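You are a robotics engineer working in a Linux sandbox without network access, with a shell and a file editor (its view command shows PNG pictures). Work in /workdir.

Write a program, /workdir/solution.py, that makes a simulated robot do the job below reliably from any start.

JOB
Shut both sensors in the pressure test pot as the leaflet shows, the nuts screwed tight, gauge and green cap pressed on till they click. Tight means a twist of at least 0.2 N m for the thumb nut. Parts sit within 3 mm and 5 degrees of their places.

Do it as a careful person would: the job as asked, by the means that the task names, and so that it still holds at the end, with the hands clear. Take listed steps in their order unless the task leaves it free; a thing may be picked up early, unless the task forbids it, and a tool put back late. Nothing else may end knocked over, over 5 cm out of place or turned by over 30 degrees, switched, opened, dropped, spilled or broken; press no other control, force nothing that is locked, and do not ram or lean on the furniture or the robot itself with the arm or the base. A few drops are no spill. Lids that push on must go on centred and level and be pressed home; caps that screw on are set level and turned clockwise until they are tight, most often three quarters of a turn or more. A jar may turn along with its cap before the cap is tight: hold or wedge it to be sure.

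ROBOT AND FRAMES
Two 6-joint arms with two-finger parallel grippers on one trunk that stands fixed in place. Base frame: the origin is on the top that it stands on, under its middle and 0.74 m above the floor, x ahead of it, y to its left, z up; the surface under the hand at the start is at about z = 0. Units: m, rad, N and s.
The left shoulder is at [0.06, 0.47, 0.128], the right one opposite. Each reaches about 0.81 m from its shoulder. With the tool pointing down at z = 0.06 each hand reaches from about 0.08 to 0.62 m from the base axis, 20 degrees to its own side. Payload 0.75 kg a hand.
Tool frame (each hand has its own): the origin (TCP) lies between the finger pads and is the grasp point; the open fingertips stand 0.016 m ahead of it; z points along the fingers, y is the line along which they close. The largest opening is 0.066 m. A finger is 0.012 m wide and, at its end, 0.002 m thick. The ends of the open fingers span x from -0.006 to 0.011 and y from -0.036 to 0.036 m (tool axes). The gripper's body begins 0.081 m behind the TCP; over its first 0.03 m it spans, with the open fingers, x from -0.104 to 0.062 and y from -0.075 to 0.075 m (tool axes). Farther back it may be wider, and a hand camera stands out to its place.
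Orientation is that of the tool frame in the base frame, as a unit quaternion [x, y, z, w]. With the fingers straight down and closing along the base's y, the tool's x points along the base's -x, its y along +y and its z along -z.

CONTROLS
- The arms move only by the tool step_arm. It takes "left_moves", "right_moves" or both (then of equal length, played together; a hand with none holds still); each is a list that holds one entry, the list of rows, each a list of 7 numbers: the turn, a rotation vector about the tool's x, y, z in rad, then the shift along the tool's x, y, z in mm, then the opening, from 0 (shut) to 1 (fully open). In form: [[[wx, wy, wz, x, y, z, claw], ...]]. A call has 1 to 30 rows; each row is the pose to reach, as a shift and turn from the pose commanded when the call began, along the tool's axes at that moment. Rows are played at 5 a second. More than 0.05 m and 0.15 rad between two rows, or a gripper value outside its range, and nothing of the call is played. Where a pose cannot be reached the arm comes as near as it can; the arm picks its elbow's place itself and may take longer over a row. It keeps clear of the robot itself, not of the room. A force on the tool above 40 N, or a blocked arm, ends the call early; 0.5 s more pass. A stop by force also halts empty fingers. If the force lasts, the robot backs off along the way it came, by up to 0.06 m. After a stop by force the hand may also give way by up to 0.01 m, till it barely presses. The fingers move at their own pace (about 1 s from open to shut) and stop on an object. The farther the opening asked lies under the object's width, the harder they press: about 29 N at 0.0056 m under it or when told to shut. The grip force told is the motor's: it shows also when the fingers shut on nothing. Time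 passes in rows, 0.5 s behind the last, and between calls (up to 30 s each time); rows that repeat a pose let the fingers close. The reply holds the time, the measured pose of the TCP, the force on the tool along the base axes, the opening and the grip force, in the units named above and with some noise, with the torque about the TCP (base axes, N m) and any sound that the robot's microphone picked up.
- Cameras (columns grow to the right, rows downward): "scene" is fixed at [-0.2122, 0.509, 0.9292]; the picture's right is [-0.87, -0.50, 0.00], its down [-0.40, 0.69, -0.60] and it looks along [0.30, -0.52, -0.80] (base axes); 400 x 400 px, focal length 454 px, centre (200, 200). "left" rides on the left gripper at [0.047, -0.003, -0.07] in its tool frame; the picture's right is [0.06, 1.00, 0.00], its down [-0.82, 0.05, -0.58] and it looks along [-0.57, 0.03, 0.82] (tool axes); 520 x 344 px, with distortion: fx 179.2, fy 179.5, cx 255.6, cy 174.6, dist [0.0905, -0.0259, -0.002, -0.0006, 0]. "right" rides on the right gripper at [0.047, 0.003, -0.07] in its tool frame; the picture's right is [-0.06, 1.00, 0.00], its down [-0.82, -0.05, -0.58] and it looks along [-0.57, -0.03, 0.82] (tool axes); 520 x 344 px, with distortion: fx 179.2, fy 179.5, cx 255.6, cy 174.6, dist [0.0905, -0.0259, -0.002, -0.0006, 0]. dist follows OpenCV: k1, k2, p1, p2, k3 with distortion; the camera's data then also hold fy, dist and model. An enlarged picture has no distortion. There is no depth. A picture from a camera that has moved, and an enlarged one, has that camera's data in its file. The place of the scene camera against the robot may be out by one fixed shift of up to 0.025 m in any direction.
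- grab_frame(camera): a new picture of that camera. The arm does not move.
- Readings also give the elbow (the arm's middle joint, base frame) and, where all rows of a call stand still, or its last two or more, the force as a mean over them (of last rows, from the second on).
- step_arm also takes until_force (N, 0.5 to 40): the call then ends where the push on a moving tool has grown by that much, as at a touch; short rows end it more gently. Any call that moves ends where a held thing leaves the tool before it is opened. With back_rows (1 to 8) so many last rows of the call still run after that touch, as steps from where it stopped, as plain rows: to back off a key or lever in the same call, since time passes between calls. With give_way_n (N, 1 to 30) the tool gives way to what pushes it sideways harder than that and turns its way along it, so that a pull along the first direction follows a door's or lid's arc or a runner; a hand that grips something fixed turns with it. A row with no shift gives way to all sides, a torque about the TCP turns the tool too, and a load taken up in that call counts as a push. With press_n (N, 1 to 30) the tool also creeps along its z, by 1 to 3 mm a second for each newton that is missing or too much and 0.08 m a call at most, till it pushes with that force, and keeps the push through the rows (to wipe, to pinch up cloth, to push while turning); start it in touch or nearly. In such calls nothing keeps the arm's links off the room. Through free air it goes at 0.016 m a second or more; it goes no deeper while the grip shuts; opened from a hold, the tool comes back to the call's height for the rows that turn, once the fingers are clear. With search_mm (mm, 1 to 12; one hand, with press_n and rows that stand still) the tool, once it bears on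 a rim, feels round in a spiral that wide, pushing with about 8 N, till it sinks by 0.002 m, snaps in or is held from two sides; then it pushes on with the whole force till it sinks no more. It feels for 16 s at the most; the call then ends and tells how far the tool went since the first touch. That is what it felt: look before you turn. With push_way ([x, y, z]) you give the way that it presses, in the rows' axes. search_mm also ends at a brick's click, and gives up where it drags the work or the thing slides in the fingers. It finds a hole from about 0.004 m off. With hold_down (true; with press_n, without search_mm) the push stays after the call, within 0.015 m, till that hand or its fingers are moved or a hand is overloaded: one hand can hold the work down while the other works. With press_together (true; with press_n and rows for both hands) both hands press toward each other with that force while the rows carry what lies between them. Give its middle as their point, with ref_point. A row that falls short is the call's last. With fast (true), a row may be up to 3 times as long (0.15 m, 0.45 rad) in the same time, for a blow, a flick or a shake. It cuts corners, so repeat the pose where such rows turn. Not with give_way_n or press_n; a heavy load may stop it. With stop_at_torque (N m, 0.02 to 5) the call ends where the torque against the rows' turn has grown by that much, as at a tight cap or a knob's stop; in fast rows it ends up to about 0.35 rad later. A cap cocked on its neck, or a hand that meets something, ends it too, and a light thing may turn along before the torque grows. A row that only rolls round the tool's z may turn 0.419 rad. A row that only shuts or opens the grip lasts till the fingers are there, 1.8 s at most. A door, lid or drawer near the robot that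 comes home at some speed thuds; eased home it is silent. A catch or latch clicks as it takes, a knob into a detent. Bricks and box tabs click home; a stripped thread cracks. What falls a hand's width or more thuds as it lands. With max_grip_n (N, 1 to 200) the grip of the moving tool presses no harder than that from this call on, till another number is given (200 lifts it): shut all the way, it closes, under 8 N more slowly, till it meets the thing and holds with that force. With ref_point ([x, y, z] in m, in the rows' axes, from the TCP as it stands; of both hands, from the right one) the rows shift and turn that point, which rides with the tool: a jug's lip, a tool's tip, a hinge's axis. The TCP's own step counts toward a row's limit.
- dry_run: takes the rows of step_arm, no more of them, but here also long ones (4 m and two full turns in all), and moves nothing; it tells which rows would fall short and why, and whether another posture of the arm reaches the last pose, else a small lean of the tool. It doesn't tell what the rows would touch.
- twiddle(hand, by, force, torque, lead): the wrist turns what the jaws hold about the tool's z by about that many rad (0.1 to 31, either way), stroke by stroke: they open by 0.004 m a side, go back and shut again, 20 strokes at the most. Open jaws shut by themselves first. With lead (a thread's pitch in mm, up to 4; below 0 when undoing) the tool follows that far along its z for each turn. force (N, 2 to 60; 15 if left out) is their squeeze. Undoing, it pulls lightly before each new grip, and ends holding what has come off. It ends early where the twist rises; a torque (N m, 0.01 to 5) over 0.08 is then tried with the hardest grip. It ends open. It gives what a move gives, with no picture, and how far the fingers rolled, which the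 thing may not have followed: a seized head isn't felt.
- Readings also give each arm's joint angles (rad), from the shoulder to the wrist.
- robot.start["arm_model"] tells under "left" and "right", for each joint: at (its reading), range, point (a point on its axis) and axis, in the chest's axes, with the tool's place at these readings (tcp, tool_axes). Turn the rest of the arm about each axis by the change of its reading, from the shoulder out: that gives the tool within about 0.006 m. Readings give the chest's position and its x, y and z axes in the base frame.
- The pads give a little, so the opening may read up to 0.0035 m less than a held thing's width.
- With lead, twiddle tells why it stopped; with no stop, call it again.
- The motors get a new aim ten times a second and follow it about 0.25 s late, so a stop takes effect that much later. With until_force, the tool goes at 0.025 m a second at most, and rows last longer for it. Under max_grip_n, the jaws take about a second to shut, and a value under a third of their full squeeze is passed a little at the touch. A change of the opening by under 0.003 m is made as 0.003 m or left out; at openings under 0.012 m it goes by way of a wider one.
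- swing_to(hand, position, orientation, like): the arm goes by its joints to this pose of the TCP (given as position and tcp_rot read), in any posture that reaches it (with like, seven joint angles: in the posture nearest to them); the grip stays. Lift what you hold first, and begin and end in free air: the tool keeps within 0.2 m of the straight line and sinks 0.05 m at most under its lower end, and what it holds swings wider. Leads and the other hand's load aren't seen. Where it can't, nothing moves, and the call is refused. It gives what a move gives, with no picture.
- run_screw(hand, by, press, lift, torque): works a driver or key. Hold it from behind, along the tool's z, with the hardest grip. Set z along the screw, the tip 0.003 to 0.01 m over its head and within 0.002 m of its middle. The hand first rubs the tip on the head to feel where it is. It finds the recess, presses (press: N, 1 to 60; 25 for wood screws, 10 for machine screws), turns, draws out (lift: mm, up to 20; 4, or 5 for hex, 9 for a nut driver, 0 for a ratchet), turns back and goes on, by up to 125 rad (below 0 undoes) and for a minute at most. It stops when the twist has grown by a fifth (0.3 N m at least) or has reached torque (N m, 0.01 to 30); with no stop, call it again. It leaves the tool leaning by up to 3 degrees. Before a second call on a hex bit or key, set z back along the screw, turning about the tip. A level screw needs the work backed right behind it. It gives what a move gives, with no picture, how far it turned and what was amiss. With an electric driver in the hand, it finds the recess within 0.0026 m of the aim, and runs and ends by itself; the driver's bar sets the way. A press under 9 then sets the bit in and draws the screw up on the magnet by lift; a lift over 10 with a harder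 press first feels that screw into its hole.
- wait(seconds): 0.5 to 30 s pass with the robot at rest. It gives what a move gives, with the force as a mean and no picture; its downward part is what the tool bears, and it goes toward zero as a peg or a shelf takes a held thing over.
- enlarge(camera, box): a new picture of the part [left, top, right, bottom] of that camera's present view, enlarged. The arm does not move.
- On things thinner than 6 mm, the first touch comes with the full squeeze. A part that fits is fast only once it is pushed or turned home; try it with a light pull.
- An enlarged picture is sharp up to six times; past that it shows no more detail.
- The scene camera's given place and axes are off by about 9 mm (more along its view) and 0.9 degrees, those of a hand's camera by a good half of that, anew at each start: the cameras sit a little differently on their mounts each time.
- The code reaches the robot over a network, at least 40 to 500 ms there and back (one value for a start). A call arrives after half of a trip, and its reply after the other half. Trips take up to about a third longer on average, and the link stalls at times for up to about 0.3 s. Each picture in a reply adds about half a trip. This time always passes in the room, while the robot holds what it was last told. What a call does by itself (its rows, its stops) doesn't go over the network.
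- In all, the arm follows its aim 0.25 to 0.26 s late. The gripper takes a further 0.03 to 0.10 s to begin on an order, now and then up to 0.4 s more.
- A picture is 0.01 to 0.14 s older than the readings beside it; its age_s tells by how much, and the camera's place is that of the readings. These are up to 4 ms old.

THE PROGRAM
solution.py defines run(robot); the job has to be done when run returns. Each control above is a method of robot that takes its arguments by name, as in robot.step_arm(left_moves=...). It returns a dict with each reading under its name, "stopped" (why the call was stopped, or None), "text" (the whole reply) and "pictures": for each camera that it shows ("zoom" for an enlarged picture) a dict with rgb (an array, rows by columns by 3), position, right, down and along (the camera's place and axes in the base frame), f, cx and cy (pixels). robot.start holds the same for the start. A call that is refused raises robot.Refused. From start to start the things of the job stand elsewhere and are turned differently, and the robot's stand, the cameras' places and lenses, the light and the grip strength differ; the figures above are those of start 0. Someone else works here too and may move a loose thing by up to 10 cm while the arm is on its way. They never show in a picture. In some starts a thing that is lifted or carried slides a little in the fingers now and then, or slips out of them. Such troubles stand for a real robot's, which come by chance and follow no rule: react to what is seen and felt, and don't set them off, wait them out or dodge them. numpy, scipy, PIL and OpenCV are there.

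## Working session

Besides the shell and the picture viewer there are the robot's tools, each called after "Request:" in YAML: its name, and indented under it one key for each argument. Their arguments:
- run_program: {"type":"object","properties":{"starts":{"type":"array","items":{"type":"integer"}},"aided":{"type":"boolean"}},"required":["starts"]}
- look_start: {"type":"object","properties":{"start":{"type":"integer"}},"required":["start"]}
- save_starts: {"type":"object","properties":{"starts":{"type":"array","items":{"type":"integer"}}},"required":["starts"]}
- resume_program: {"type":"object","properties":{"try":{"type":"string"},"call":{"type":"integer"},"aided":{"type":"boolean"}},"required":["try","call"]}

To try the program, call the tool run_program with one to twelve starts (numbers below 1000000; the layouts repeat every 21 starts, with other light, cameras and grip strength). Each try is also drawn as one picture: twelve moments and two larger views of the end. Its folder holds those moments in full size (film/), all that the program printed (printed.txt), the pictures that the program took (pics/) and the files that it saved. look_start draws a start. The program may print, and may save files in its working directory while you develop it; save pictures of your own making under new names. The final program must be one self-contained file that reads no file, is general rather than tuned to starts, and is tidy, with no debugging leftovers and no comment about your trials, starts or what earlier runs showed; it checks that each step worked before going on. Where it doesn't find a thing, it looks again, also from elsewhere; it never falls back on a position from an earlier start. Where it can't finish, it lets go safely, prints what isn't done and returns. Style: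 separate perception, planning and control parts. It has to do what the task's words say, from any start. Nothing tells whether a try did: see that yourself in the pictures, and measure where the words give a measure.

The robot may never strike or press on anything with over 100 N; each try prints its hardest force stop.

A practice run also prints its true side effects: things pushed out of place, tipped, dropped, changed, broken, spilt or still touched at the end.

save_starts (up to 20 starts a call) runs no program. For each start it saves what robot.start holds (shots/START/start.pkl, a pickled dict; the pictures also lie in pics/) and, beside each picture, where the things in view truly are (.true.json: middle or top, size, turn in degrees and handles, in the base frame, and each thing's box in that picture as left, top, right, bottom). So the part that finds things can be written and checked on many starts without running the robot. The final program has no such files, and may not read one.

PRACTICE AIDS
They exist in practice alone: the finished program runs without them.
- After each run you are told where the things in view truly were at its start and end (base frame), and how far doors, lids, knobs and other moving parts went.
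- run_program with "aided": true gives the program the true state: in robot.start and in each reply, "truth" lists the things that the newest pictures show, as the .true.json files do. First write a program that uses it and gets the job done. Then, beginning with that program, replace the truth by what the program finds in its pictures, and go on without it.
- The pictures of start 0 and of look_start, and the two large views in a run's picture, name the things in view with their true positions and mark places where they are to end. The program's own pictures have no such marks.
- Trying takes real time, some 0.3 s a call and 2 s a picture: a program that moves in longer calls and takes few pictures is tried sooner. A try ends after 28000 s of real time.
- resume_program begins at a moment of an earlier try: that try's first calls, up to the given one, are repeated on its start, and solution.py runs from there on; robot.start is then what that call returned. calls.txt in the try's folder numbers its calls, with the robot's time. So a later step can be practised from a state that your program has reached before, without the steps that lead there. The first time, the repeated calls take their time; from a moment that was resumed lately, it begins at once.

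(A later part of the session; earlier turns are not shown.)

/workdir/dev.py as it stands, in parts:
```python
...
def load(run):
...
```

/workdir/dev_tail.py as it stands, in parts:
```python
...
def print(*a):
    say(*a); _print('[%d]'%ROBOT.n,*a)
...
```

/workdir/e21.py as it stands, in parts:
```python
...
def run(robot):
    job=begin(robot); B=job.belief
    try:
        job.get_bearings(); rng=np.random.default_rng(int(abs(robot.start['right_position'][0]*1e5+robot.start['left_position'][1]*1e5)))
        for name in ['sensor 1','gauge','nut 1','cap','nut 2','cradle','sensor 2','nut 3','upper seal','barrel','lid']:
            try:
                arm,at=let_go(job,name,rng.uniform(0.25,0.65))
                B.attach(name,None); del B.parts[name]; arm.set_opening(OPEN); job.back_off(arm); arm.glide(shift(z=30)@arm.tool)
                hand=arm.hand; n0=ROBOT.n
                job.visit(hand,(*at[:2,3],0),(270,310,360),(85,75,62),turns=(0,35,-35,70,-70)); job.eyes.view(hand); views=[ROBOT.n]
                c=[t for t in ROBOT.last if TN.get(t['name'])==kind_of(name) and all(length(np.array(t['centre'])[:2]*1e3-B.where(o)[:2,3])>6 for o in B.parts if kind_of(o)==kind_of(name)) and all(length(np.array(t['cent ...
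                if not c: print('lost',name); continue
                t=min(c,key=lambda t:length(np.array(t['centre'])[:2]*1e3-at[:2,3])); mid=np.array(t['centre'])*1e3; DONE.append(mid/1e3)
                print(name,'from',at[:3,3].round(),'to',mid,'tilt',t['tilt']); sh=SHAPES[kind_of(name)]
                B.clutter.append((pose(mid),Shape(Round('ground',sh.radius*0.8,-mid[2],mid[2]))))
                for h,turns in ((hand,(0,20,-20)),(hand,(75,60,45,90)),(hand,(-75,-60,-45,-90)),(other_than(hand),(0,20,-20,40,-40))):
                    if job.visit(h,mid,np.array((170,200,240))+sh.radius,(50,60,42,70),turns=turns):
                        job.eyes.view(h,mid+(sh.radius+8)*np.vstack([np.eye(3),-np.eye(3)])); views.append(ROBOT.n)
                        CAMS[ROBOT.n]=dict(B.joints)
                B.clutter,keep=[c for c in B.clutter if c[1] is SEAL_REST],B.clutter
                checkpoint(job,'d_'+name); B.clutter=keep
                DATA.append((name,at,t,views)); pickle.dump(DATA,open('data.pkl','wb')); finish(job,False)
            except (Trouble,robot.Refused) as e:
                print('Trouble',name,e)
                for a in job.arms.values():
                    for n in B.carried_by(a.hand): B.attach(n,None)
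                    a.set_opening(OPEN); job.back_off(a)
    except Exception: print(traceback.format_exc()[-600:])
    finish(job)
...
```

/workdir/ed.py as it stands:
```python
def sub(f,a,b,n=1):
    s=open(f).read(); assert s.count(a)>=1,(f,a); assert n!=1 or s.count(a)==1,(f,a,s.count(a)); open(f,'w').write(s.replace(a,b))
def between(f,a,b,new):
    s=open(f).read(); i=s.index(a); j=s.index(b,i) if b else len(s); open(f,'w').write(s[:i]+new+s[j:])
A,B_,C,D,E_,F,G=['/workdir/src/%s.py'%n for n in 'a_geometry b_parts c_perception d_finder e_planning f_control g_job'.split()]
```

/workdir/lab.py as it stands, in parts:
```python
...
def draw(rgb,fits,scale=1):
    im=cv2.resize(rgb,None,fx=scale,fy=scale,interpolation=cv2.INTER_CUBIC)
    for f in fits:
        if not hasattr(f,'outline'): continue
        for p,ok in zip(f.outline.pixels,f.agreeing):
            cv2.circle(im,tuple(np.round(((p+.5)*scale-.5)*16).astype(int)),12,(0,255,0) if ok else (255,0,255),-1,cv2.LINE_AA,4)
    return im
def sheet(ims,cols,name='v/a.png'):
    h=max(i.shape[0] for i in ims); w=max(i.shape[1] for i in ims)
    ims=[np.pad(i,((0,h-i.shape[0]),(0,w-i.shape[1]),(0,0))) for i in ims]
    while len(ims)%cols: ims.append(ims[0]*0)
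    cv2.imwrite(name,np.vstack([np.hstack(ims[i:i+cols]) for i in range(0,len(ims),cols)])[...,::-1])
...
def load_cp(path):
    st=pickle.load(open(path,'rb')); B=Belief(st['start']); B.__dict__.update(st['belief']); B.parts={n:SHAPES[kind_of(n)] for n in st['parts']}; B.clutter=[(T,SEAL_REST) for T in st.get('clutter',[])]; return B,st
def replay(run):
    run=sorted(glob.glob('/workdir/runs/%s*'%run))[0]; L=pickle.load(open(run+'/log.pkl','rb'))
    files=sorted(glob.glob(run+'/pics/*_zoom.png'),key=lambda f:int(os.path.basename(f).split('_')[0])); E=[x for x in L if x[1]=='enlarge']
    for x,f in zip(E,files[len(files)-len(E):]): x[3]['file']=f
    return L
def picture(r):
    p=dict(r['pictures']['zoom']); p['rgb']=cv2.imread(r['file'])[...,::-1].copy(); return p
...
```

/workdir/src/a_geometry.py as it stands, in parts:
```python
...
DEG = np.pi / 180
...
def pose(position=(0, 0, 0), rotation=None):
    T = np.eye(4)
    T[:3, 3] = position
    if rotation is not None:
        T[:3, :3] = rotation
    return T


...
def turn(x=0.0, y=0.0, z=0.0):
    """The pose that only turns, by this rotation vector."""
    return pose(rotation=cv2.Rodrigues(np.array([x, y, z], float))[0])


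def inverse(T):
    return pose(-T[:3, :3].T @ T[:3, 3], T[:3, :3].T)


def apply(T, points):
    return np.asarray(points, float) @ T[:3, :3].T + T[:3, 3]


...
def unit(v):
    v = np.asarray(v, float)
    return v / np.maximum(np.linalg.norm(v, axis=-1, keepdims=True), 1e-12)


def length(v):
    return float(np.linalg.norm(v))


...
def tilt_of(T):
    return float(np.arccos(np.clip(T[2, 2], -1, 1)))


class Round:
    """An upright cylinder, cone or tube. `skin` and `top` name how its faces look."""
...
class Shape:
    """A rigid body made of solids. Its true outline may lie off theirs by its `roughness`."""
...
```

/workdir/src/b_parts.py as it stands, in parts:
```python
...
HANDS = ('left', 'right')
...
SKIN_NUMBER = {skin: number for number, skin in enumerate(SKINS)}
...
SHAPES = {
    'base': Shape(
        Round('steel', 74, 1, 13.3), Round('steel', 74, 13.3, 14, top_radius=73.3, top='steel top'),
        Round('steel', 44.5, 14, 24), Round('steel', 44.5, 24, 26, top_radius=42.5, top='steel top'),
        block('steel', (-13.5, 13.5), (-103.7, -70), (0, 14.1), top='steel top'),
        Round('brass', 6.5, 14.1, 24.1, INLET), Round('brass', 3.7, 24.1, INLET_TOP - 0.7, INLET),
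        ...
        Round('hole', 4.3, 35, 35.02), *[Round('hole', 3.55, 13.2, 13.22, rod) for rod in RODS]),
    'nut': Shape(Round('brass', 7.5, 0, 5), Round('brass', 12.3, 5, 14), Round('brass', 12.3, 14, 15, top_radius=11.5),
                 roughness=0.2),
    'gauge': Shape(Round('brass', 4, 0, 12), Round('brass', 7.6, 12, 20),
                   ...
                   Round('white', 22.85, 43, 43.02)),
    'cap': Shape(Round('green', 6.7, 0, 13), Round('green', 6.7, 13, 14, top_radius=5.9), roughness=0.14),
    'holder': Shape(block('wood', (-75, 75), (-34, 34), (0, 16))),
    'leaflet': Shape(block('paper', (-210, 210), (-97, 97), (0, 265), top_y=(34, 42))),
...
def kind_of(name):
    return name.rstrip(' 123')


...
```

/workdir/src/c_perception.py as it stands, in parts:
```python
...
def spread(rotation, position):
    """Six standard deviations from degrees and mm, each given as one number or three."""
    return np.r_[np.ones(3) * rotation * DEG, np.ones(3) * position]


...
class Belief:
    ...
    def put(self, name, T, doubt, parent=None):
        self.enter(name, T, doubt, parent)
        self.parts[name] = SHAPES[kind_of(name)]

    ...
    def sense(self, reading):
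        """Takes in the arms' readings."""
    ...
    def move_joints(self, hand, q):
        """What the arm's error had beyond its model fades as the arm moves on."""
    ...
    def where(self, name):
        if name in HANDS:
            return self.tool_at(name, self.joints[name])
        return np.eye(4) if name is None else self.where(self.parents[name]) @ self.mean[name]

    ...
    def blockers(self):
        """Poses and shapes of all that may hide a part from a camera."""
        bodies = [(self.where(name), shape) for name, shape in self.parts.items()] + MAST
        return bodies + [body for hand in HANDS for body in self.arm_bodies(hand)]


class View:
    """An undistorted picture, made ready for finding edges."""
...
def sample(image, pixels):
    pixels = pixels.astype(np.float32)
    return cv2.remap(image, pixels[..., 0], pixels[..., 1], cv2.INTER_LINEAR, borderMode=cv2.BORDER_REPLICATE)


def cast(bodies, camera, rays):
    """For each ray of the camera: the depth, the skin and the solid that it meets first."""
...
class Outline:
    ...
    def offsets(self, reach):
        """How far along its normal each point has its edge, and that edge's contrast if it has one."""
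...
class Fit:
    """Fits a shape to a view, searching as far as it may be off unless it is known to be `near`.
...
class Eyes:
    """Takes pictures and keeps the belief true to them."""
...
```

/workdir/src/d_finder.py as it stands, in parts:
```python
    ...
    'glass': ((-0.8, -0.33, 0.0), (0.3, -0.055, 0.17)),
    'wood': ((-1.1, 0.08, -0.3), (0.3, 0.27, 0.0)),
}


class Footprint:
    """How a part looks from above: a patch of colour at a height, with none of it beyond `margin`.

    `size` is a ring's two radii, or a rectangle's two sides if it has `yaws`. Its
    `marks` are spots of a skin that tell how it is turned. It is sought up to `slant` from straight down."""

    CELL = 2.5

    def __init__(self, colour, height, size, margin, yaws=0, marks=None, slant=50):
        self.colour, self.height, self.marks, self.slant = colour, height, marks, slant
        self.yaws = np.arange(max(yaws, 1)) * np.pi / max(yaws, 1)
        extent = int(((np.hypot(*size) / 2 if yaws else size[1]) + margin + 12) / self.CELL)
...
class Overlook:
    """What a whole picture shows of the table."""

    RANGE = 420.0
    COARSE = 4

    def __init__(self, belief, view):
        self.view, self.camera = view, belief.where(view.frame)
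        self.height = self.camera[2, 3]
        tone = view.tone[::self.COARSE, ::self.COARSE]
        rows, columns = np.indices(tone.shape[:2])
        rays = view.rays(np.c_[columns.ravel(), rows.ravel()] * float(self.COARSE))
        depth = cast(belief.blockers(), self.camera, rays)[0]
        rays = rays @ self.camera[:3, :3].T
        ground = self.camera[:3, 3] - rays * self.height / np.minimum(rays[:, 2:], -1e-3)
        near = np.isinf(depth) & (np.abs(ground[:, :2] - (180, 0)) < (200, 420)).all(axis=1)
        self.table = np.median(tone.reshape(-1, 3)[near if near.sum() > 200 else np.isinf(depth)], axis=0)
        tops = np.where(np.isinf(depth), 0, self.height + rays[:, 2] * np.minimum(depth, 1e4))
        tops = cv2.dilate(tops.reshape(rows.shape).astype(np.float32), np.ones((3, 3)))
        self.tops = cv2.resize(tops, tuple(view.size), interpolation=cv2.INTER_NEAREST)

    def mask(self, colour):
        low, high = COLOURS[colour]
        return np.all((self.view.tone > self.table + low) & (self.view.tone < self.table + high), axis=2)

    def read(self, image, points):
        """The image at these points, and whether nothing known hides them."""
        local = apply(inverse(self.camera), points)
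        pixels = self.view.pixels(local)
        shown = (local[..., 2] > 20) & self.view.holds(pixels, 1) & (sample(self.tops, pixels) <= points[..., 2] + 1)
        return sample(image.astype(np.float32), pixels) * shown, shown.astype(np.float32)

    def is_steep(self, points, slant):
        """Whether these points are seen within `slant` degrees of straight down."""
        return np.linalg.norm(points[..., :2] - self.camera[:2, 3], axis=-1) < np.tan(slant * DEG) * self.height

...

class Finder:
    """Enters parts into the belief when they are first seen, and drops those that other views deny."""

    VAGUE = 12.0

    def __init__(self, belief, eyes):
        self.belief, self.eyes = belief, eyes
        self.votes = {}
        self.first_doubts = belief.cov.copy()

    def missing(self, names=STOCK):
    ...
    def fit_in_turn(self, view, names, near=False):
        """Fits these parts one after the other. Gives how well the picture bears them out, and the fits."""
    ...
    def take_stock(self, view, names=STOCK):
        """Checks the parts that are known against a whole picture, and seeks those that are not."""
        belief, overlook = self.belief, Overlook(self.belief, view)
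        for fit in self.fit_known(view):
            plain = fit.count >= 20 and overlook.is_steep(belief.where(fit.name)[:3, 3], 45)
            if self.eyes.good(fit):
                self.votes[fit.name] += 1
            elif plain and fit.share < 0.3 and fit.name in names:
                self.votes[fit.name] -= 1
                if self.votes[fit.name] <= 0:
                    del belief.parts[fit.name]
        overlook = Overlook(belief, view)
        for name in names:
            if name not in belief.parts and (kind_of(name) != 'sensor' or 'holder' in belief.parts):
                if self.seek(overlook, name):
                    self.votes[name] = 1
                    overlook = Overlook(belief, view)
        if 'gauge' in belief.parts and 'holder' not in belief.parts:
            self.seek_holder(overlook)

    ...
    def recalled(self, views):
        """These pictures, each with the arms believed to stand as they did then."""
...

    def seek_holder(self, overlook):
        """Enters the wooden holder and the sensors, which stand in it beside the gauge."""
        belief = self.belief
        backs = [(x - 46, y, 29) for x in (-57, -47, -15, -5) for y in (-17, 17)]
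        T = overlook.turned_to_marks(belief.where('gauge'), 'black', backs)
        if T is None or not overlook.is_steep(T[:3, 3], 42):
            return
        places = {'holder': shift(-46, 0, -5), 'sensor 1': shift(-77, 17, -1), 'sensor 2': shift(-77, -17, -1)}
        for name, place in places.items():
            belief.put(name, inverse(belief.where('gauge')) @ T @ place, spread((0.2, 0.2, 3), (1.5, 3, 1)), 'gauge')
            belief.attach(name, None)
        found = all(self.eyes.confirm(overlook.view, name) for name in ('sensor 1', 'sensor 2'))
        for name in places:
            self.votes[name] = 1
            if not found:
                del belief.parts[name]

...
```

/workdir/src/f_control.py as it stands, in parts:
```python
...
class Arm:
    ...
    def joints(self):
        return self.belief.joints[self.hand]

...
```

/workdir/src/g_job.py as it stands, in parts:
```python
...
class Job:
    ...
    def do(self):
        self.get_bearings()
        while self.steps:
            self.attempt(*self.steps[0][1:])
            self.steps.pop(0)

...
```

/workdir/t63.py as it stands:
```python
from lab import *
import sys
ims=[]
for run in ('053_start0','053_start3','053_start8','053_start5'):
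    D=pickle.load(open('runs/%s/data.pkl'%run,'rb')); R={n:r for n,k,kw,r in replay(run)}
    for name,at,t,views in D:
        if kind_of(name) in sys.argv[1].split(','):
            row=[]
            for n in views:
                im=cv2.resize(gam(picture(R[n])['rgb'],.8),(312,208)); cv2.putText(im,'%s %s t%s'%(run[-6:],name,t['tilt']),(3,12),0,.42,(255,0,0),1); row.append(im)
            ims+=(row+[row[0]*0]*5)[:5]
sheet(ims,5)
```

View /workdir/v/a.png

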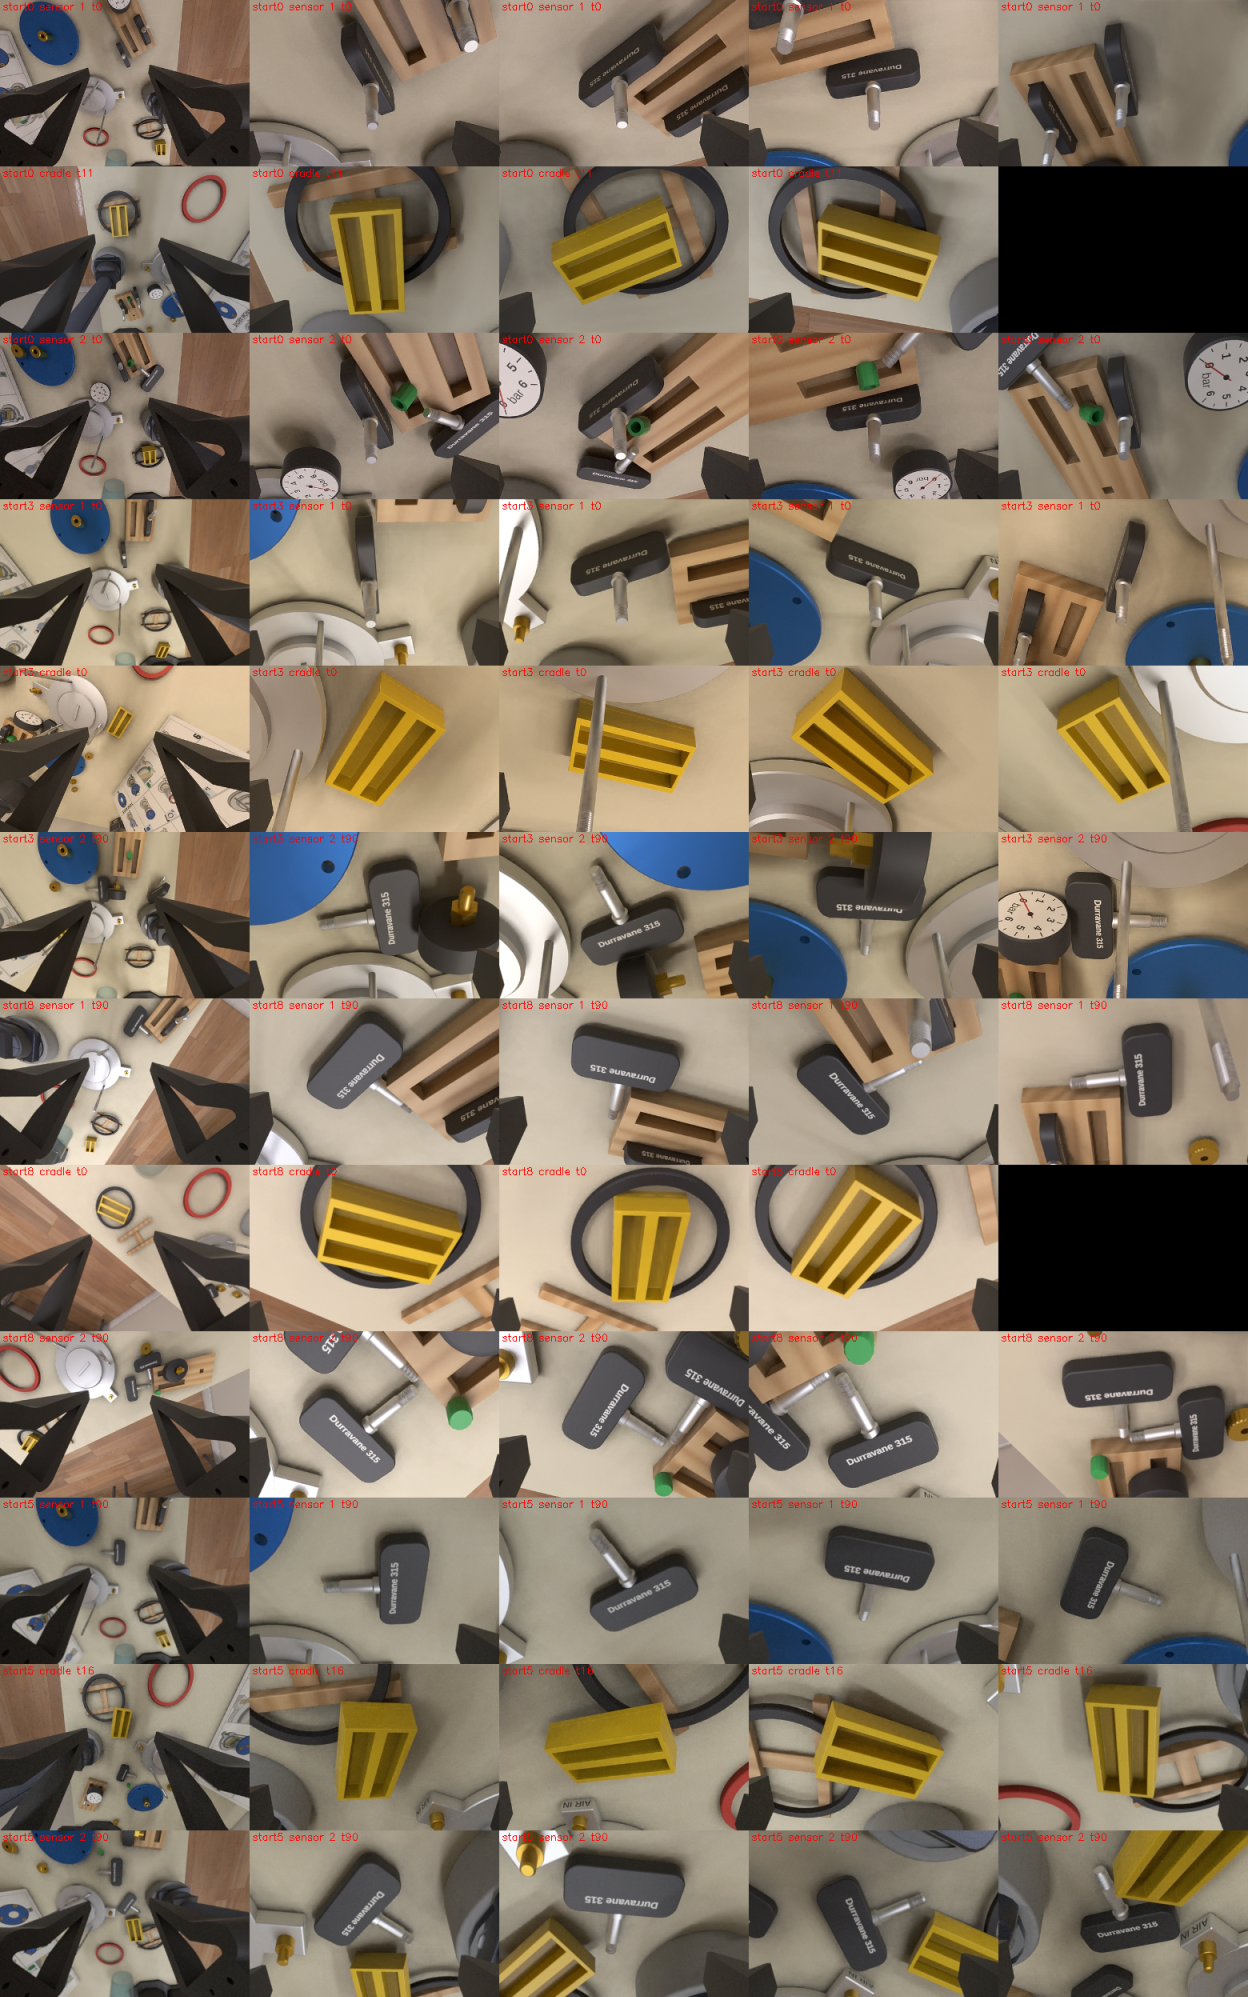

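```bash
cd /workdir && cp -r src old/src_052
python3 - <<'EOF'
from ed import *
sub(B_,"""    'nut': Shape(Round('brass', 7.5, 0, 5), Round('brass', 12.3, 5, 14), Round('brass', 12.3, 14, 15, top_radius=11.5),
                 roughness=0.2),""","""    'nut': Shape(Round('brass', 7.5, 0, 5), Round('brass', 12.3, 5, 14), Round('brass', 12.3, 14, 15, top_radius=11.5),
                 Round('hole', 3.3, -0.02, 0), roughness=0.2),""")
sub(B_,"""    'cap': Shape(Round('green', 6.7, 0, 13), Round('green', 6.7, 13, 14, top_radius=5.9), roughness=0.14),""",
"""    'cap': Shape(Round('green', 6.7, 0, 13), Round('green', 6.7, 13, 14, top_radius=5.9),
                 Round('hole', 3.9, -0.02, 0), roughness=0.14),""")
sub(D,"""    'wood': ((-1.1, 0.08, -0.3), (0.3, 0.27, 0.0)),
}
""","""    'wood': ((-1.1, 0.08, -0.3), (0.3, 0.27, 0.0)),
}
SKINS_BY_COLOUR = {
    'grey': ('white', 'steel', 'steel top'), 'black': ('black',), 'red': ('red',), 'blue': ('blue',),
    'green': ('green',), 'yellow': ('yellow', 'yellow top', 'brass'), 'glass': ('glass',),
}


def among(numbers, skins):
    return np.isin(numbers, [SKIN_NUMBER[skin] for skin in skins])


def colours_of(shape):
    return [colour for colour, skins in SKINS_BY_COLOUR.items() if any(solid.skin in skins for solid in shape.solids)]
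""")
sub(D,'''    """What a whole picture shows of the table."""
''','''    """What a picture shows of the table. Unless it is a whole one, the table's tone has to be given."""
''')
sub(D,"    def __init__(self, belief, view):\n        self.view, self.camera","    def __init__(self, belief, view, table=None):\n        self.view, self.camera")
sub(D,"depth = cast(belief.blockers(), self.camera, rays)[0]","depth, skins, _ = cast(belief.blockers(), self.camera, rays)")
sub(D,"""        self.table = np.median(tone.reshape(-1, 3)[near if near.sum() > 200 else np.isinf(depth)], axis=0)
""","""        self.table, self.skins = table, skins.reshape(rows.shape)
        if table is None:
            self.table = np.median(tone.reshape(-1, 3)[near if near.sum() > 200 else np.isinf(depth)], axis=0)
""")
sub(D,'''    def read(self, image, points):''','''    def unexplained(self, colour):
        """Where the picture has this colour though nothing known accounts for it."""
        known = among(self.skins, SKINS_BY_COLOUR[colour] + ('robot', 'paper')).astype(np.uint8)
        known = cv2.resize(cv2.dilate(known, np.ones((2, 2))), tuple(self.view.size), interpolation=cv2.INTER_NEAREST)
        return self.mask(colour) & (known == 0)

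    def leads(self, shape):
        """The points at which stray patches of a shape's colours, and of about its size, are seen."""
        stray = np.any([self.unexplained(colour) for colour in colours_of(shape)], axis=0).astype(np.uint8)
        count, labels, stats, middles = cv2.connectedComponentsWithStats(
            cv2.morphologyEx(stray, cv2.MORPH_OPEN, np.ones((2, 2))))
        rays = self.view.rays(middles) @ self.camera[:3, :3].T
        for label in range(1, count):
            area = stats[label, cv2.CC_STAT_AREA]
            if area >= 12 and rays[label, 2] < -0.3:
                height = np.median(self.tops[labels == label]) + min(shape.high - shape.low) / 2
                depth = (height - self.height) / rays[label, 2]
                point = self.camera[:3, 3] + depth * rays[label]
                if 0.12 < area * (depth / self.view.f / shape.radius) ** 2 < 5 and self.is_steep(point, 55):
                    yield point

    def read(self, image, points):''')
s=open(D).read()
s+='''

class Silhouettes:
    """Compares a shape, turned any way, with the stray colours that some pictures show near a point."""

    def __init__(self, overlooks, shape, centre, slack):
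        self.overlooks, self.shape, self.centre = overlooks, shape, centre
        cell = max(shape.radius, slack) / 12
        half, reach = int(1.5 * shape.radius / cell), int(slack / cell)
        self.offsets = np.mgrid[(slice(-reach, reach + 1),) * 3].reshape(3, 2 * reach + 1, -1).T * cell
        margin = 2 * reach + 1
        steps = np.arange(-half - margin, half + margin + 1) * cell
        plane = centre + np.dstack([*np.meshgrid(steps, steps), np.zeros((len(steps), len(steps)))])
        self.rays, self.spots, self.evidence = [], [], []
        for overlook in overlooks:
            sight = unit(overlook.camera[:3, 3] - centre)
            local = apply(inverse(overlook.camera), plane[margin:-margin, margin:-margin])
            self.rays.append(local / local[..., 2:])
            self.spots.append((self.offsets - self.offsets[..., 2:] * sight / sight[2])[..., :2] / cell + half + margin)
            weight = sight[2] * (cell / shape.radius) ** 2 / len(overlooks)
            signs = {colour: overlook.unexplained(colour) - 1.0 + overlook.mask(colour) for colour in colours_of(shape)}
            blur = 0.4 * cell * overlook.view.f / local[..., 2].mean()
            self.evidence.append({colour: weight * overlook.read(cv2.GaussianBlur(sign, (0, 0), blur), plane)[0]
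                                  for colour, sign in signs.items()})

    def match(self, attitude):
        """The best score for the shape turned this way, and its pose."""
        T = pose(self.centre) @ attitude @ pose(-self.shape.middle)
        scores = 0
        for overlook, rays, spots, evidence in zip(self.overlooks, self.rays, self.spots, self.evidence):
            skins = cast([(T, self.shape)], overlook.camera, rays.reshape(-1, 3))[1].reshape(rays.shape[:2])
            for colour, image in evidence.items():
                stencil = among(skins, SKINS_BY_COLOUR[colour]).astype(np.float32)
                scores = scores + sample(cv2.filter2D(image.astype(np.float32), -1, stencil), spots)
        return scores.max(), pose(self.offsets.reshape(-1, 3)[np.argmax(scores)]) @ T

    def ranked(self, attitudes):
        return sorted(map(self.match, attitudes), key=lambda match: -match[0])


def attitudes_of(name, count):
    """The ways in which a part may lie, with `count` of them to half a turn."""
    steepest = count if kind_of(name) in ('nut', 'cap', 'gauge', 'cradle') else count // 2
    rolls = range(count if kind_of(name) in ('sensor', 'cradle') else 1)
    return [turn(z=way) @ turn(x=tilt) @ turn(z=roll * np.pi / count)
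            for tilt in np.arange(steepest + 1) * np.pi / count for roll in rolls
            for way in np.linspace(0, 2 * np.pi, max(1, round(2 * count * np.sin(tilt))), endpoint=False)]
'''
open(D,'w').write(s)
EOF
cat > dd.py <<'EOF'
# drop data set
from lab import *
def cases(kinds=None,runs=('053_start0','053_start3','053_start5','053_start8')):
    for run in runs:
        D=pickle.load(open('runs/%s/data.pkl'%run,'rb')); L=replay(run); R={n:(k,kw,r) for n,k,kw,r in L}
        for name,at,t,views in D:
            if kinds and kind_of(name) not in kinds: continue
            B,st=load_cp('runs/%s/cp_d_%s.pkl'%(run,name.replace(' ','_')))
            def view(n):
                m=max(i for i in R if i<n and 'left_position' in R[i][2]); B.sense(R[m][2])
                return View(B,R[n][1]['camera'],picture(R[n][2]))
            tables={}
            for h in HANDS:
                n=max(i for i in R if i<=views[0] and R[i][0]=='enlarge' and R[i][1]['camera']==h and R[i][1]['box']==[0,0,520,344])
                tables[h]=Overlook(B,view(n)).table
            V=[view(n) for n in views]
            yield run,name,at,t,B,V,tables
def recall(B,v):
    for h in HANDS: B.move_joints(h,v.joints[h])
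    B.openings=dict(v.openings); return v
EOF
cat > t64.py <<'EOF'
from dd import *
for run,name,at,t,B,V,tables in cases(sys.argv[1].split(',') if len(sys.argv)>1 else None):
    shape=SHAPES[kind_of(name)]; mid=np.array(t['centre'])*1e3
    t0=time.time(); o=Overlook(B,recall(B,V[0])); leads=list(o.leads(shape))
    sc=[Silhouettes([o],shape,p,0.6*shape.radius).ranked(attitudes_of(name,4))[0] for p in leads]
    out=sorted((-s,length(p-mid),length(apply(T,shape.middle)-mid)) for (s,T),p in zip(sc,leads))
    print(run[-6:],name,t['tilt'],'%.1fs'%(time.time()-t0),len(leads),' '.join('%.2f(%.0f,%.0f)'%(-s,d,e) for s,d,e in out[:6]))
EOF
python3 t64.py
```

```text
start0 sensor 1 0 0.4s 2 0.20(30,52) 0.10(113,125)
start0 gauge 0 0.5s 4 1.40(9,4) 0.17(128,146) 0.02(70,73) -0.12(105,137)
start0 nut 1 0 0.3s 5 1.99(1,4) 0.05(117,122) -0.97(224,215) -1.00(246,240) -1.03(204,208)
start0 cap 140 0.1s 1 -0.19(173,176)
start0 nut 2 0 0.1s 2 2.00(98,100) 1.09(1,3)
start0 cradle 11 0.2s 1 0.97(11,12)
start0 sensor 2 0 0.9s 5 0.17(86,77) 0.14(88,107) 0.14(29,32) 0.09(130,132) 0.02(245,238)
start0 nut 3 0 0.2s 4 2.08(131,129) 0.76(230,226) -0.43(210,209) -0.99(261,253)
start0 upper seal 0 0.1s 1 0.44(6,2)
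start0 barrel 9 0.1s 1 0.47(41,8)
start0 lid 0 0.1s 1 2.23(9,1)
start3 sensor 1 0 1.0s 3 0.26(31,28) 0.08(131,136) 0.01(69,96)
start3 gauge 90 0.4s 3 0.31(82,103) -0.48(181,202) -0.57(211,224)
start3 nut 1 180 0.2s 5 1.94(1,3) 0.66(267,267) 0.05(62,52) -0.61(217,216) -0.76(185,192)
start3 cap 0 0.1s 1 0.86(3,4)
start3 nut 2 0 0.2s 5 1.87(169,167) 0.56(7,3) 0.43(185,182) -1.25(204,208) -1.26(214,208)
start3 cradle 0 0.4s 2 1.62(2,4) 0.16(156,160)
start3 sensor 2 90 0.4s 2 0.98(38,12) 0.66(165,182)
start3 nut 3 180 0.4s 7 1.91(155,152) 1.85(2,3) 1.81(48,47) 0.74(285,286) 0.32(282,286) -0.03(225,231)
start3 upper seal 19 0.1s 1 0.26(18,17)
start3 barrel 0 0.1s 1 0.17(36,61)
start3 lid 11 0.2s 2 2.44(11,9) 0.38(155,108)
start5 sensor 1 90 0.4s 2 0.46(19,5) 0.03(271,260)
start5 gauge 0 0.7s 6 1.35(3,2) 0.55(88,102) 0.18(96,118) 0.03(330,348) -0.30(354,336) -0.60(79,101)
start5 nut 1 0 0.1s 1 1.76(4,5)
start5 cap 0 0.1s 1 1.01(5,4)
start5 nut 2 90 0.1s 2 1.86(79,81) 0.94(6,6)
start5 cradle 16 0.2s 1 1.35(10,12)
start5 sensor 2 90 1.1s 6 0.44(11,19) 0.41(107,113) 0.34(172,182) 0.07(90,86) 0.06(319,323) 0.00(166,153)
start5 nut 3 0 0.2s 4 1.95(5,5) 0.95(211,208) -0.72(174,172) -1.39(149,144)
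start5 upper seal 0 0.1s 1 0.39(9,2)
start5 barrel 0 0.1s 1 0.23(25,8)
start5 lid 14 0.1s 1 2.36(13,13)
start8 sensor 1 90 0.5s 3 0.71(15,3) 0.12(234,255) 0.05(456,463)
start8 gauge 180 0.7s 6 1.47(25,5) 0.49(282,307) 0.02(369,379) -0.07(308,335) -0.19(162,165) -0.41(238,249)
start8 nut 1 0 0.2s 3 1.92(3,2) 0.89(125,126) 0.71(22,9)
start8 cap 0 0.1s 1 0.70(6,5)
start8 nut 2 0 0.2s 3 1.99(4,6) 1.96(77,77) 0.43(92,90)
start8 cradle 0 0.2s 1 1.25(10,10)
start8 sensor 2 90 0.7s 3 0.71(55,53) 0.12(291,285) 0.12(209,225)
start8 nut 3 180 0.4s 6 1.94(153,152) 1.10(3,4) 1.08(5,5) -0.00(212,215) -0.23(224,227) -0.83(248,250)
start8 upper seal 0 0.1s 1 0.38(11,7)
start8 barrel 5 0.1s 1 -0.46(30,92)
start8 lid 10 0.1s 1 2.51(8,9)
```

```bash
cd /workdir && python3 - <<'EOF'
from ed import *
s=open(D).read()
i=s.index("\n\nclass Silhouettes:"); tail=s[i:]; s=s[:i]
j=s.index("\n\nclass Finder:")
s=s[:j]+tail+s[j:]
open(D,'w').write(s)
sub(D,"""        self.votes = {}
        self.first""","""        self.votes, self.tables = {}, {}
        self.first""")
sub(D,"""        overlook = Overlook(belief, view)
        for name in names:
            if name not in belief.parts and""","""        overlook = Overlook(belief, view)
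        self.tables[view.camera] = overlook.table
        for name in names:
            if name not in belief.parts and""")
sub(D,'''    def seek_holder(self, overlook):''','''    def leads(self, view, name):
        """The points at which a whole picture may show a part that has fallen, the likeliest first."""
        overlook, shape = Overlook(self.belief, view), SHAPES[kind_of(name)]
        matches = [Silhouettes([overlook], shape, point, 0.6 * shape.radius).ranked(attitudes_of(name, 4))[0]
                   for point in overlook.leads(shape)]
        return [apply(T, shape.middle) for score, T in sorted(matches, key=lambda match: -match[0]) if score > 0.12]

    def identify(self, name, views, point):
        """Enters a part in whatever pose these close pictures of a point show it; tells whether they do."""
        belief, shape = self.belief, SHAPES[kind_of(name)]
        overlooks = [Overlook(belief, view, self.tables[view.camera]) for view in self.recalled(views)]
        for count, slack in ((2, 15 + 0.6 * shape.radius), (8, 0.5 * shape.radius)):
            matches = Silhouettes(overlooks, shape, point, slack).ranked(attitudes_of(name, count))
            point = apply(matches[0][1], shape.middle)
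        poses = []
        for score, T in matches:
            if score > 0.75 * matches[0][0] and all(length(T[:3, :3] - other[:3, :3]) > 0.8 for other in poses):
                poses.append(T)
        mean, cov, outcomes = dict(belief.mean), belief.cov, []
        for T in poses[:8]:
            for doubt in (spread(9, 0.1 * shape.radius), spread(4, 0.05 * shape.radius)):
                belief.mean, belief.cov = dict(mean), cov.copy()
                belief.put(name, T, doubt)
                fits = [self.fit_in_turn(view, [name])[1][0] for view in self.recalled(views)]
                T = belief.where(name)
            support = sum(fit.count * (fit.share - 0.45) for fit in fits)
            outcomes.append((support, sum(map(self.eyes.good, fits)), belief.mean, belief.cov))
        self.debug = matches, poses, outcomes
        _, good, belief.mean, belief.cov = max(outcomes, key=lambda outcome: outcome[0], default=(0, 0, mean, cov))
        self.votes[name] = good
        if good < 2:
            belief.parts.pop(name, None)
        return good >= 2

    def seek_holder(self, overlook):''')
EOF
cat > t65.py <<'EOF'
from dd import *
ims=[]
for run,name,at,t,B,V,tables in cases(sys.argv[1].split(',') if len(sys.argv)>1 else None):
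    shape=SHAPES[kind_of(name)]; mid=np.array(t['centre'])*1e3
    eyes=Eyes(type('R',(),{'start':{'pictures':{}}}),B); F=Finder(B,eyes); F.tables=tables
    t0=time.time(); recall(B,V[0]); leads=[p for p in F.leads(V[0],name) if length(p-mid)<25] or [mid+(8,-8,8)]
    ok=F.identify(name,V[1:],leads[0]); m,poses,out=F.debug
    T=B.where(name) if name in B.mean else np.eye(4)
    print(run[-6:],name,'true tilt',t['tilt'],ok,'%.0fs'%(time.time()-t0),'lead %.0f'%length(leads[0]-mid),'err',np.round(apply(T,shape.middle)-mid,1),'tilt %.0f'%(tilt_of(T)/DEG),'sil %.2f t%.0f'%(m[0][0],tilt_of(m[0][1])/DEG),' '.join('%.0f/%d/t%.0f'%(s,g,tilt_of(me[name])/DEG) for s,g,me,_ in sorted(out,key=lambda o:-o[0])),flush=True)
    B.parts[name]=shape; row=[]
    for v in V[1:]:
        recall(B,v); f=Fit(B,v,name,near=True); im=cv2.resize(draw(gam(v.colour,.8),[f]),(312,208),interpolation=cv2.INTER_AREA); cv2.putText(im,'%s %s %d %.2f'%(run[-6:],name,f.count,f.share),(3,12),0,.42,(255,0,0),1); row.append(im)
    ims+=(row+[row[0]*0]*4)[:4]
sheet(ims,4,'v/%s.png'%(sys.argv[2] if len(sys.argv)>2 else 'a'))
EOF
(python3 t65.py nut,cap,gauge a > o1.txt 2>&1 &  python3 t65.py sensor,cradle,lid,barrel,"upper seal" b > o2.txt 2>&1; wait); cat o1.txt o2.txt
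```

```text
start0 gauge true tilt 0 True 3s lead 4 err [ 0.1 -2.5 -0.9] tilt 0 sil 1.46 t0 304/4/t0
start0 nut 1 true tilt 0 True 3s lead 4 err [ 0.8 -1.8 -2.2] tilt 2 sil 1.87 t0 77/3/t2 76/3/t2 73/3/t2 64/3/t6 47/3/t177 28/3/t46 24/2/t169 23/2/t161
start0 cap true tilt 140 True 3s lead 14 err [-0.  -1.8 -0.3] tilt 140 sil 1.17 t45 90/4/t140 66/4/t41 25/4/t27 10/4/t75 9/3/t75 2/2/t54 1/1/t69 -7/2/t81
start0 nut 2 true tilt 0 True 3s lead 3 err [ 0.3 -1.9 -2.4] tilt 1 sil 1.39 t23 110/3/t1 108/3/t0 106/3/t1 53/3/t43 43/3/t51 40/3/t87 30/3/t147 17/2/t83
start0 nut 3 true tilt 0 True 2s lead 14 err [ 0.3 -2.2 -2.3] tilt 0 sil 2.04 t0 77/3/t0 75/3/t1 73/3/t4 72/3/t3 65/3/t5 64/3/t6 62/3/t175 47/3/t48
start3 gauge true tilt 90 True 3s lead 14 err [-1.  -3.2 -0.3] tilt 89 sil 1.34 t90 69/4/t89
start3 nut 1 true tilt 180 True 3s lead 3 err [ 0.6 -2.8 -0.2] tilt 180 sil 1.25 t180 114/3/t180 108/3/t180 90/3/t179 85/3/t1 47/3/t170 35/2/t46 35/2/t60 7/2/t55
start3 cap true tilt 0 True 3s lead 4 err [ 0.1 -2.9 -1.4] tilt 2 sil 1.15 t0 74/4/t2 71/4/t1 70/4/t2 65/4/t2 52/4/t8 41/4/t13 14/2/t118 8/3/t79
start3 nut 2 true tilt 0 True 3s lead 3 err [-0.4 -1.7 -2.1] tilt 1 sil 1.99 t0 75/3/t1 72/3/t0 72/3/t2 71/3/t0 68/3/t1 56/3/t4 44/3/t179 20/3/t45
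start3 nut 3 true tilt 180 True 3s lead 3 err [ 1.3 -2.2 -0.6] tilt 180 sil 1.36 t180 120/3/t180 118/3/t180 114/3/t180 113/3/t180 84/3/t1 61/3/t173 30/2/t61 27/2/t48
start5 gauge true tilt 0 True 3s lead 2 err [-2.8 -0.2 -0.2] tilt 1 sil 1.47 t0 198/4/t1
start5 nut 1 true tilt 0 True 2s lead 5 err [-4.  -2.1 -0.6] tilt 1 sil 1.97 t0 121/3/t1 116/3/t1 115/3/t1 114/3/t1 103/3/t3 101/3/t1 89/3/t179 61/3/t44
start5 cap true tilt 0 True 3s lead 4 err [-4.2 -0.7  0.2] tilt 0 sil 1.45 t0 126/4/t0 125/4/t0 124/4/t0 124/4/t0 123/4/t0 35/4/t17 2/2/t78 -24/2/t89
start5 nut 2 true tilt 90 True 3s lead 6 err [-3.5 -1.5 -0. ] tilt 90 sil 1.58 t90 134/3/t90 58/3/t87 21/2/t17 19/2/t39 -1/2/t18 -9/1/t59 -15/1/t78 -26/1/t65
start5 nut 3 true tilt 0 True 3s lead 5 err [-4.  -0.8  0. ] tilt 0 sil 2.00 t0 107/3/t0 104/3/t1 101/3/t1 100/3/t1 99/3/t1 45/2/t48 42/3/t9 39/2/t45
start8 gauge true tilt 180 True 4s lead 5 err [-2.9 -4.  -2.7] tilt 180 sil 1.22 t180 69/4/t180 62/4/t180 57/4/t180 46/4/t179 41/4/t180
start8 nut 1 true tilt 0 True 3s lead 2 err [-2.4 -2.7 -1.2] tilt 1 sil 1.75 t0 118/4/t1 116/4/t0 111/4/t0 109/4/t0 109/4/t0 109/4/t1 76/4/t180 11/2/t79
start8 cap true tilt 0 True 3s lead 5 err [-3.8 -5.  -1.3] tilt 0 sil 1.33 t0 86/4/t0 72/4/t3 50/4/t7 38/4/t17 29/4/t12 27/4/t16 10/1/t80 -10/2/t67
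start8 nut 2 true tilt 0 True 4s lead 6 err [-2.8 -3.3 -1.5] tilt 1 sil 1.86 t23 60/4/t1 59/4/t1 57/4/t1 54/4/t1 33/3/t179 9/3/t18 -4/1/t53 -11/2/t17
start8 nut 3 true tilt 180 True 3s lead 4 err [-2.8 -2.1  0.1] tilt 180 sil 1.55 t180 120/3/t180 119/3/t180 118/3/t180 96/3/t0 92/3/t1 50/3/t48 48/3/t45 21/2/t80
start0 sensor 1 true tilt 0 True 4s lead 14 err [-0.5 -2.3 -0.8] tilt 0 sil 0.23 t0 256/4/t0
start0 cradle true tilt 11 True 7s lead 12 err [-1.5 -0.1  1.4] tilt 11 sil 1.57 t23 529/3/t11 529/3/t11 529/3/t11 172/3/t169 63/1/t159 -16/1/t132 -60/1/t142 -210/0/t45
start0 sensor 2 true tilt 0 False 6s lead 14 err [ 60.9  52.5 -10.9] tilt 45 sil 0.13 t23 -65/0/t45 -73/0/t23 -78/0/t23
start0 upper seal true tilt 0 True 1s lead 2 err [-0.8 -1.3 -0.3] tilt 0 sil 0.43 t0 482/4/t0
start0 barrel true tilt 9 True 5s lead 8 err [-0.4 -0.8 -0.7] tilt 9 sil 1.36 t23 260/4/t9 256/4/t9 255/4/t9 -147/0/t68 -152/0/t90 -168/0/t68 -175/0/t90 -177/0/t68
start0 lid true tilt 0 True 3s lead 1 err [-0.  -1.7 -1.5] tilt 0 sil 1.59 t0 345/4/t0 345/4/t0
start3 sensor 1 true tilt 0 True 5s lead 14 err [-0.4 -2.6 -1.1] tilt 0 sil 0.25 t0 248/4/t0
start3 cradle true tilt 0 True 11s lead 4 err [-3.1  0.4 -0.4] tilt 0 sil 1.43 t0 778/4/t0 778/4/t0 777/4/t0 297/4/t180 297/4/t180 -19/1/t115 -22/1/t156 -34/2/t148
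start3 sensor 2 true tilt 90 True 7s lead 12 err [-1.9 -2.4 -0.7] tilt 90 sil 0.70 t90 160/4/t90 159/4/t90 -115/1/t54 -157/0/t90
start3 upper seal true tilt 19 True 1s lead 17 err [-3.4 -0.8  0.1] tilt 19 sil 0.23 t23 453/4/t19
start3 barrel true tilt 0 True 3s lead 14 err [-2.6  1.5  1. ] tilt 0 sil 2.19 t0 200/3/t0 200/3/t0 199/3/t0 -100/0/t90 -122/0/t68 -128/0/t90 -129/0/t68 -148/0/t90
start3 lid true tilt 11 True 3s lead 9 err [-1.2 -2.5 -0.3] tilt 11 sil 1.61 t0 269/4/t11 262/4/t11 261/4/t11 260/4/t11
start5 sensor 1 true tilt 90 True 6s lead 5 err [-3.6 -0.3 -1. ] tilt 90 sil 0.54 t90 277/4/t90 272/4/t90
start5 cradle true tilt 16 True 11s lead 12 err [-4.7 -0.   0.7] tilt 16 sil 1.41 t23 671/4/t16 269/4/t164 268/4/t164 267/4/t164 -37/0/t135 -275/0/t68 -315/0/t23 -394/0/t23
start5 sensor 2 true tilt 90 False 5s lead 19 err [ 97.8 -25.2 170.5] tilt 1 sil 0.00 t0 
start5 upper seal true tilt 0 True 1s lead 2 err [-5.1 -0.2 -0.6] tilt 0 sil 0.40 t0 471/4/t0
start5 barrel true tilt 0 True 3s lead 8 err [-3.5  0.8 -1.1] tilt 0 sil 1.94 t0 204/3/t0 204/3/t0 -85/0/t90 -89/0/t90 -98/0/t90 -123/0/t68 -128/0/t90 -133/0/t68
start5 lid true tilt 14 True 3s lead 13 err [-3.4 -1.3 -0.1] tilt 14 sil 1.67 t23 340/4/t14 340/4/t14 230/4/t14
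start8 sensor 1 true tilt 90 True 7s lead 3 err [-2.8 -3.1 -1.7] tilt 91 sil 0.65 t90 190/4/t91 6/2/t87 -98/0/t68 -135/1/t91
start8 cradle true tilt 0 True 8s lead 10 err [-8.3 -2.6 -0.2] tilt 0 sil 1.52 t0 550/3/t0 550/3/t0 548/3/t0 165/3/t180 163/3/t180 38/2/t150 -58/0/t135 -158/0/t45
start8 sensor 2 true tilt 90 True 6s lead 14 err [-30.4  41.7  -0.1] tilt 90 sil 0.27 t68 82/4/t90 -39/1/t91 -61/0/t70 -62/0/t90 -97/1/t48
start8 upper seal true tilt 0 True 1s lead 7 err [-4.5 -2.9 -0.4] tilt 0 sil 0.44 t0 449/4/t0
start8 barrel true tilt 5 True 4s lead 14 err [-6.  -3.2 -0.9] tilt 5 sil 1.25 t0 224/4/t5 224/4/t5 221/4/t5 220/4/t5 -122/0/t90 -141/0/t90 -159/0/t68 -178/0/t68
start8 lid true tilt 10 True 3s lead 9 err [-2.3 -2.  -0.8] tilt 10 sil 1.50 t0 287/4/t10 280/4/t10 235/4/t10 228/2/t10
```

```bash
cd /workdir && cat > t66.py <<'EOF'
from dd import *
ims=[]
for run,name,at,t,B,V,tables in cases(['sensor']):
    if name=='sensor 1' and run[-1] in '38': continue
    row=[]
    for v in V[1:]:
        o=Overlook(B,recall(B,v),tables[v.camera]); d=v.tone-o.table
        im=gam(v.colour,.8).astype(float)
        dark=(d[...,0]<-0.3)&(d[...,2]>0.07)&(d[...,2]<0.3)&(d[...,1]<0.03)&(d[...,1]>-0.15)
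        im[o.mask('grey')]=im[o.mask('grey')]*.5+(0,120,0); im[dark]=im[dark]*.5+(120,120,0); im[o.mask('black')]=im[o.mask('black')]*.5+(120,0,0)
        im=cv2.resize(np.clip(im,0,255).astype(np.uint8),(312,208),interpolation=cv2.INTER_AREA); row.append(im)
        m=dark&~o.mask('black')
        if m.sum()>2000: print(run,name,np.percentile(d[m],[5,50,95],axis=0).round(2).tolist())
    ims+=(row+[row[0]*0]*4)[:4]
sheet(ims,4)
EOF
python3 t66.py
```

```text
053_start0 sensor 2 [[-0.61, -0.07, 0.1], [-0.56, -0.05, 0.17], [-0.36, -0.01, 0.18]]
053_start0 sensor 2 [[-0.6, -0.06, 0.12], [-0.54, -0.04, 0.16], [-0.37, -0.01, 0.18]]
053_start3 sensor 2 [[-0.61, -0.05, 0.08], [-0.45, -0.03, 0.12], [-0.31, -0.0, 0.18]]
053_start3 sensor 2 [[-0.57, -0.04, 0.08], [-0.45, -0.02, 0.11], [-0.31, -0.0, 0.15]]
053_start3 sensor 2 [[-0.61, -0.04, 0.07], [-0.47, -0.02, 0.1], [-0.31, 0.01, 0.14]]
053_start3 sensor 2 [[-0.6, -0.08, 0.07], [-0.42, -0.02, 0.1], [-0.31, 0.0, 0.22]]
053_start5 sensor 1 [[-0.61, -0.06, 0.08], [-0.42, -0.03, 0.13], [-0.31, 0.01, 0.19]]
053_start5 sensor 1 [[-0.49, -0.03, 0.07], [-0.33, -0.01, 0.09], [-0.3, 0.01, 0.13]]
053_start5 sensor 2 [[-0.62, -0.07, 0.09], [-0.6, -0.05, 0.18], [-0.34, -0.02, 0.2]]
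053_start5 sensor 2 [[-0.6, -0.07, 0.16], [-0.5, -0.05, 0.19], [-0.45, -0.04, 0.2]]
053_start5 sensor 2 [[-0.58, -0.09, 0.1], [-0.37, -0.05, 0.16], [-0.31, -0.02, 0.29]]
053_start5 sensor 2 [[-0.57, -0.07, 0.07], [-0.45, -0.02, 0.09], [-0.31, 0.01, 0.18]]
053_start8 sensor 2 [[-0.59, -0.06, 0.17], [-0.47, -0.05, 0.18], [-0.43, -0.04, 0.19]]
```

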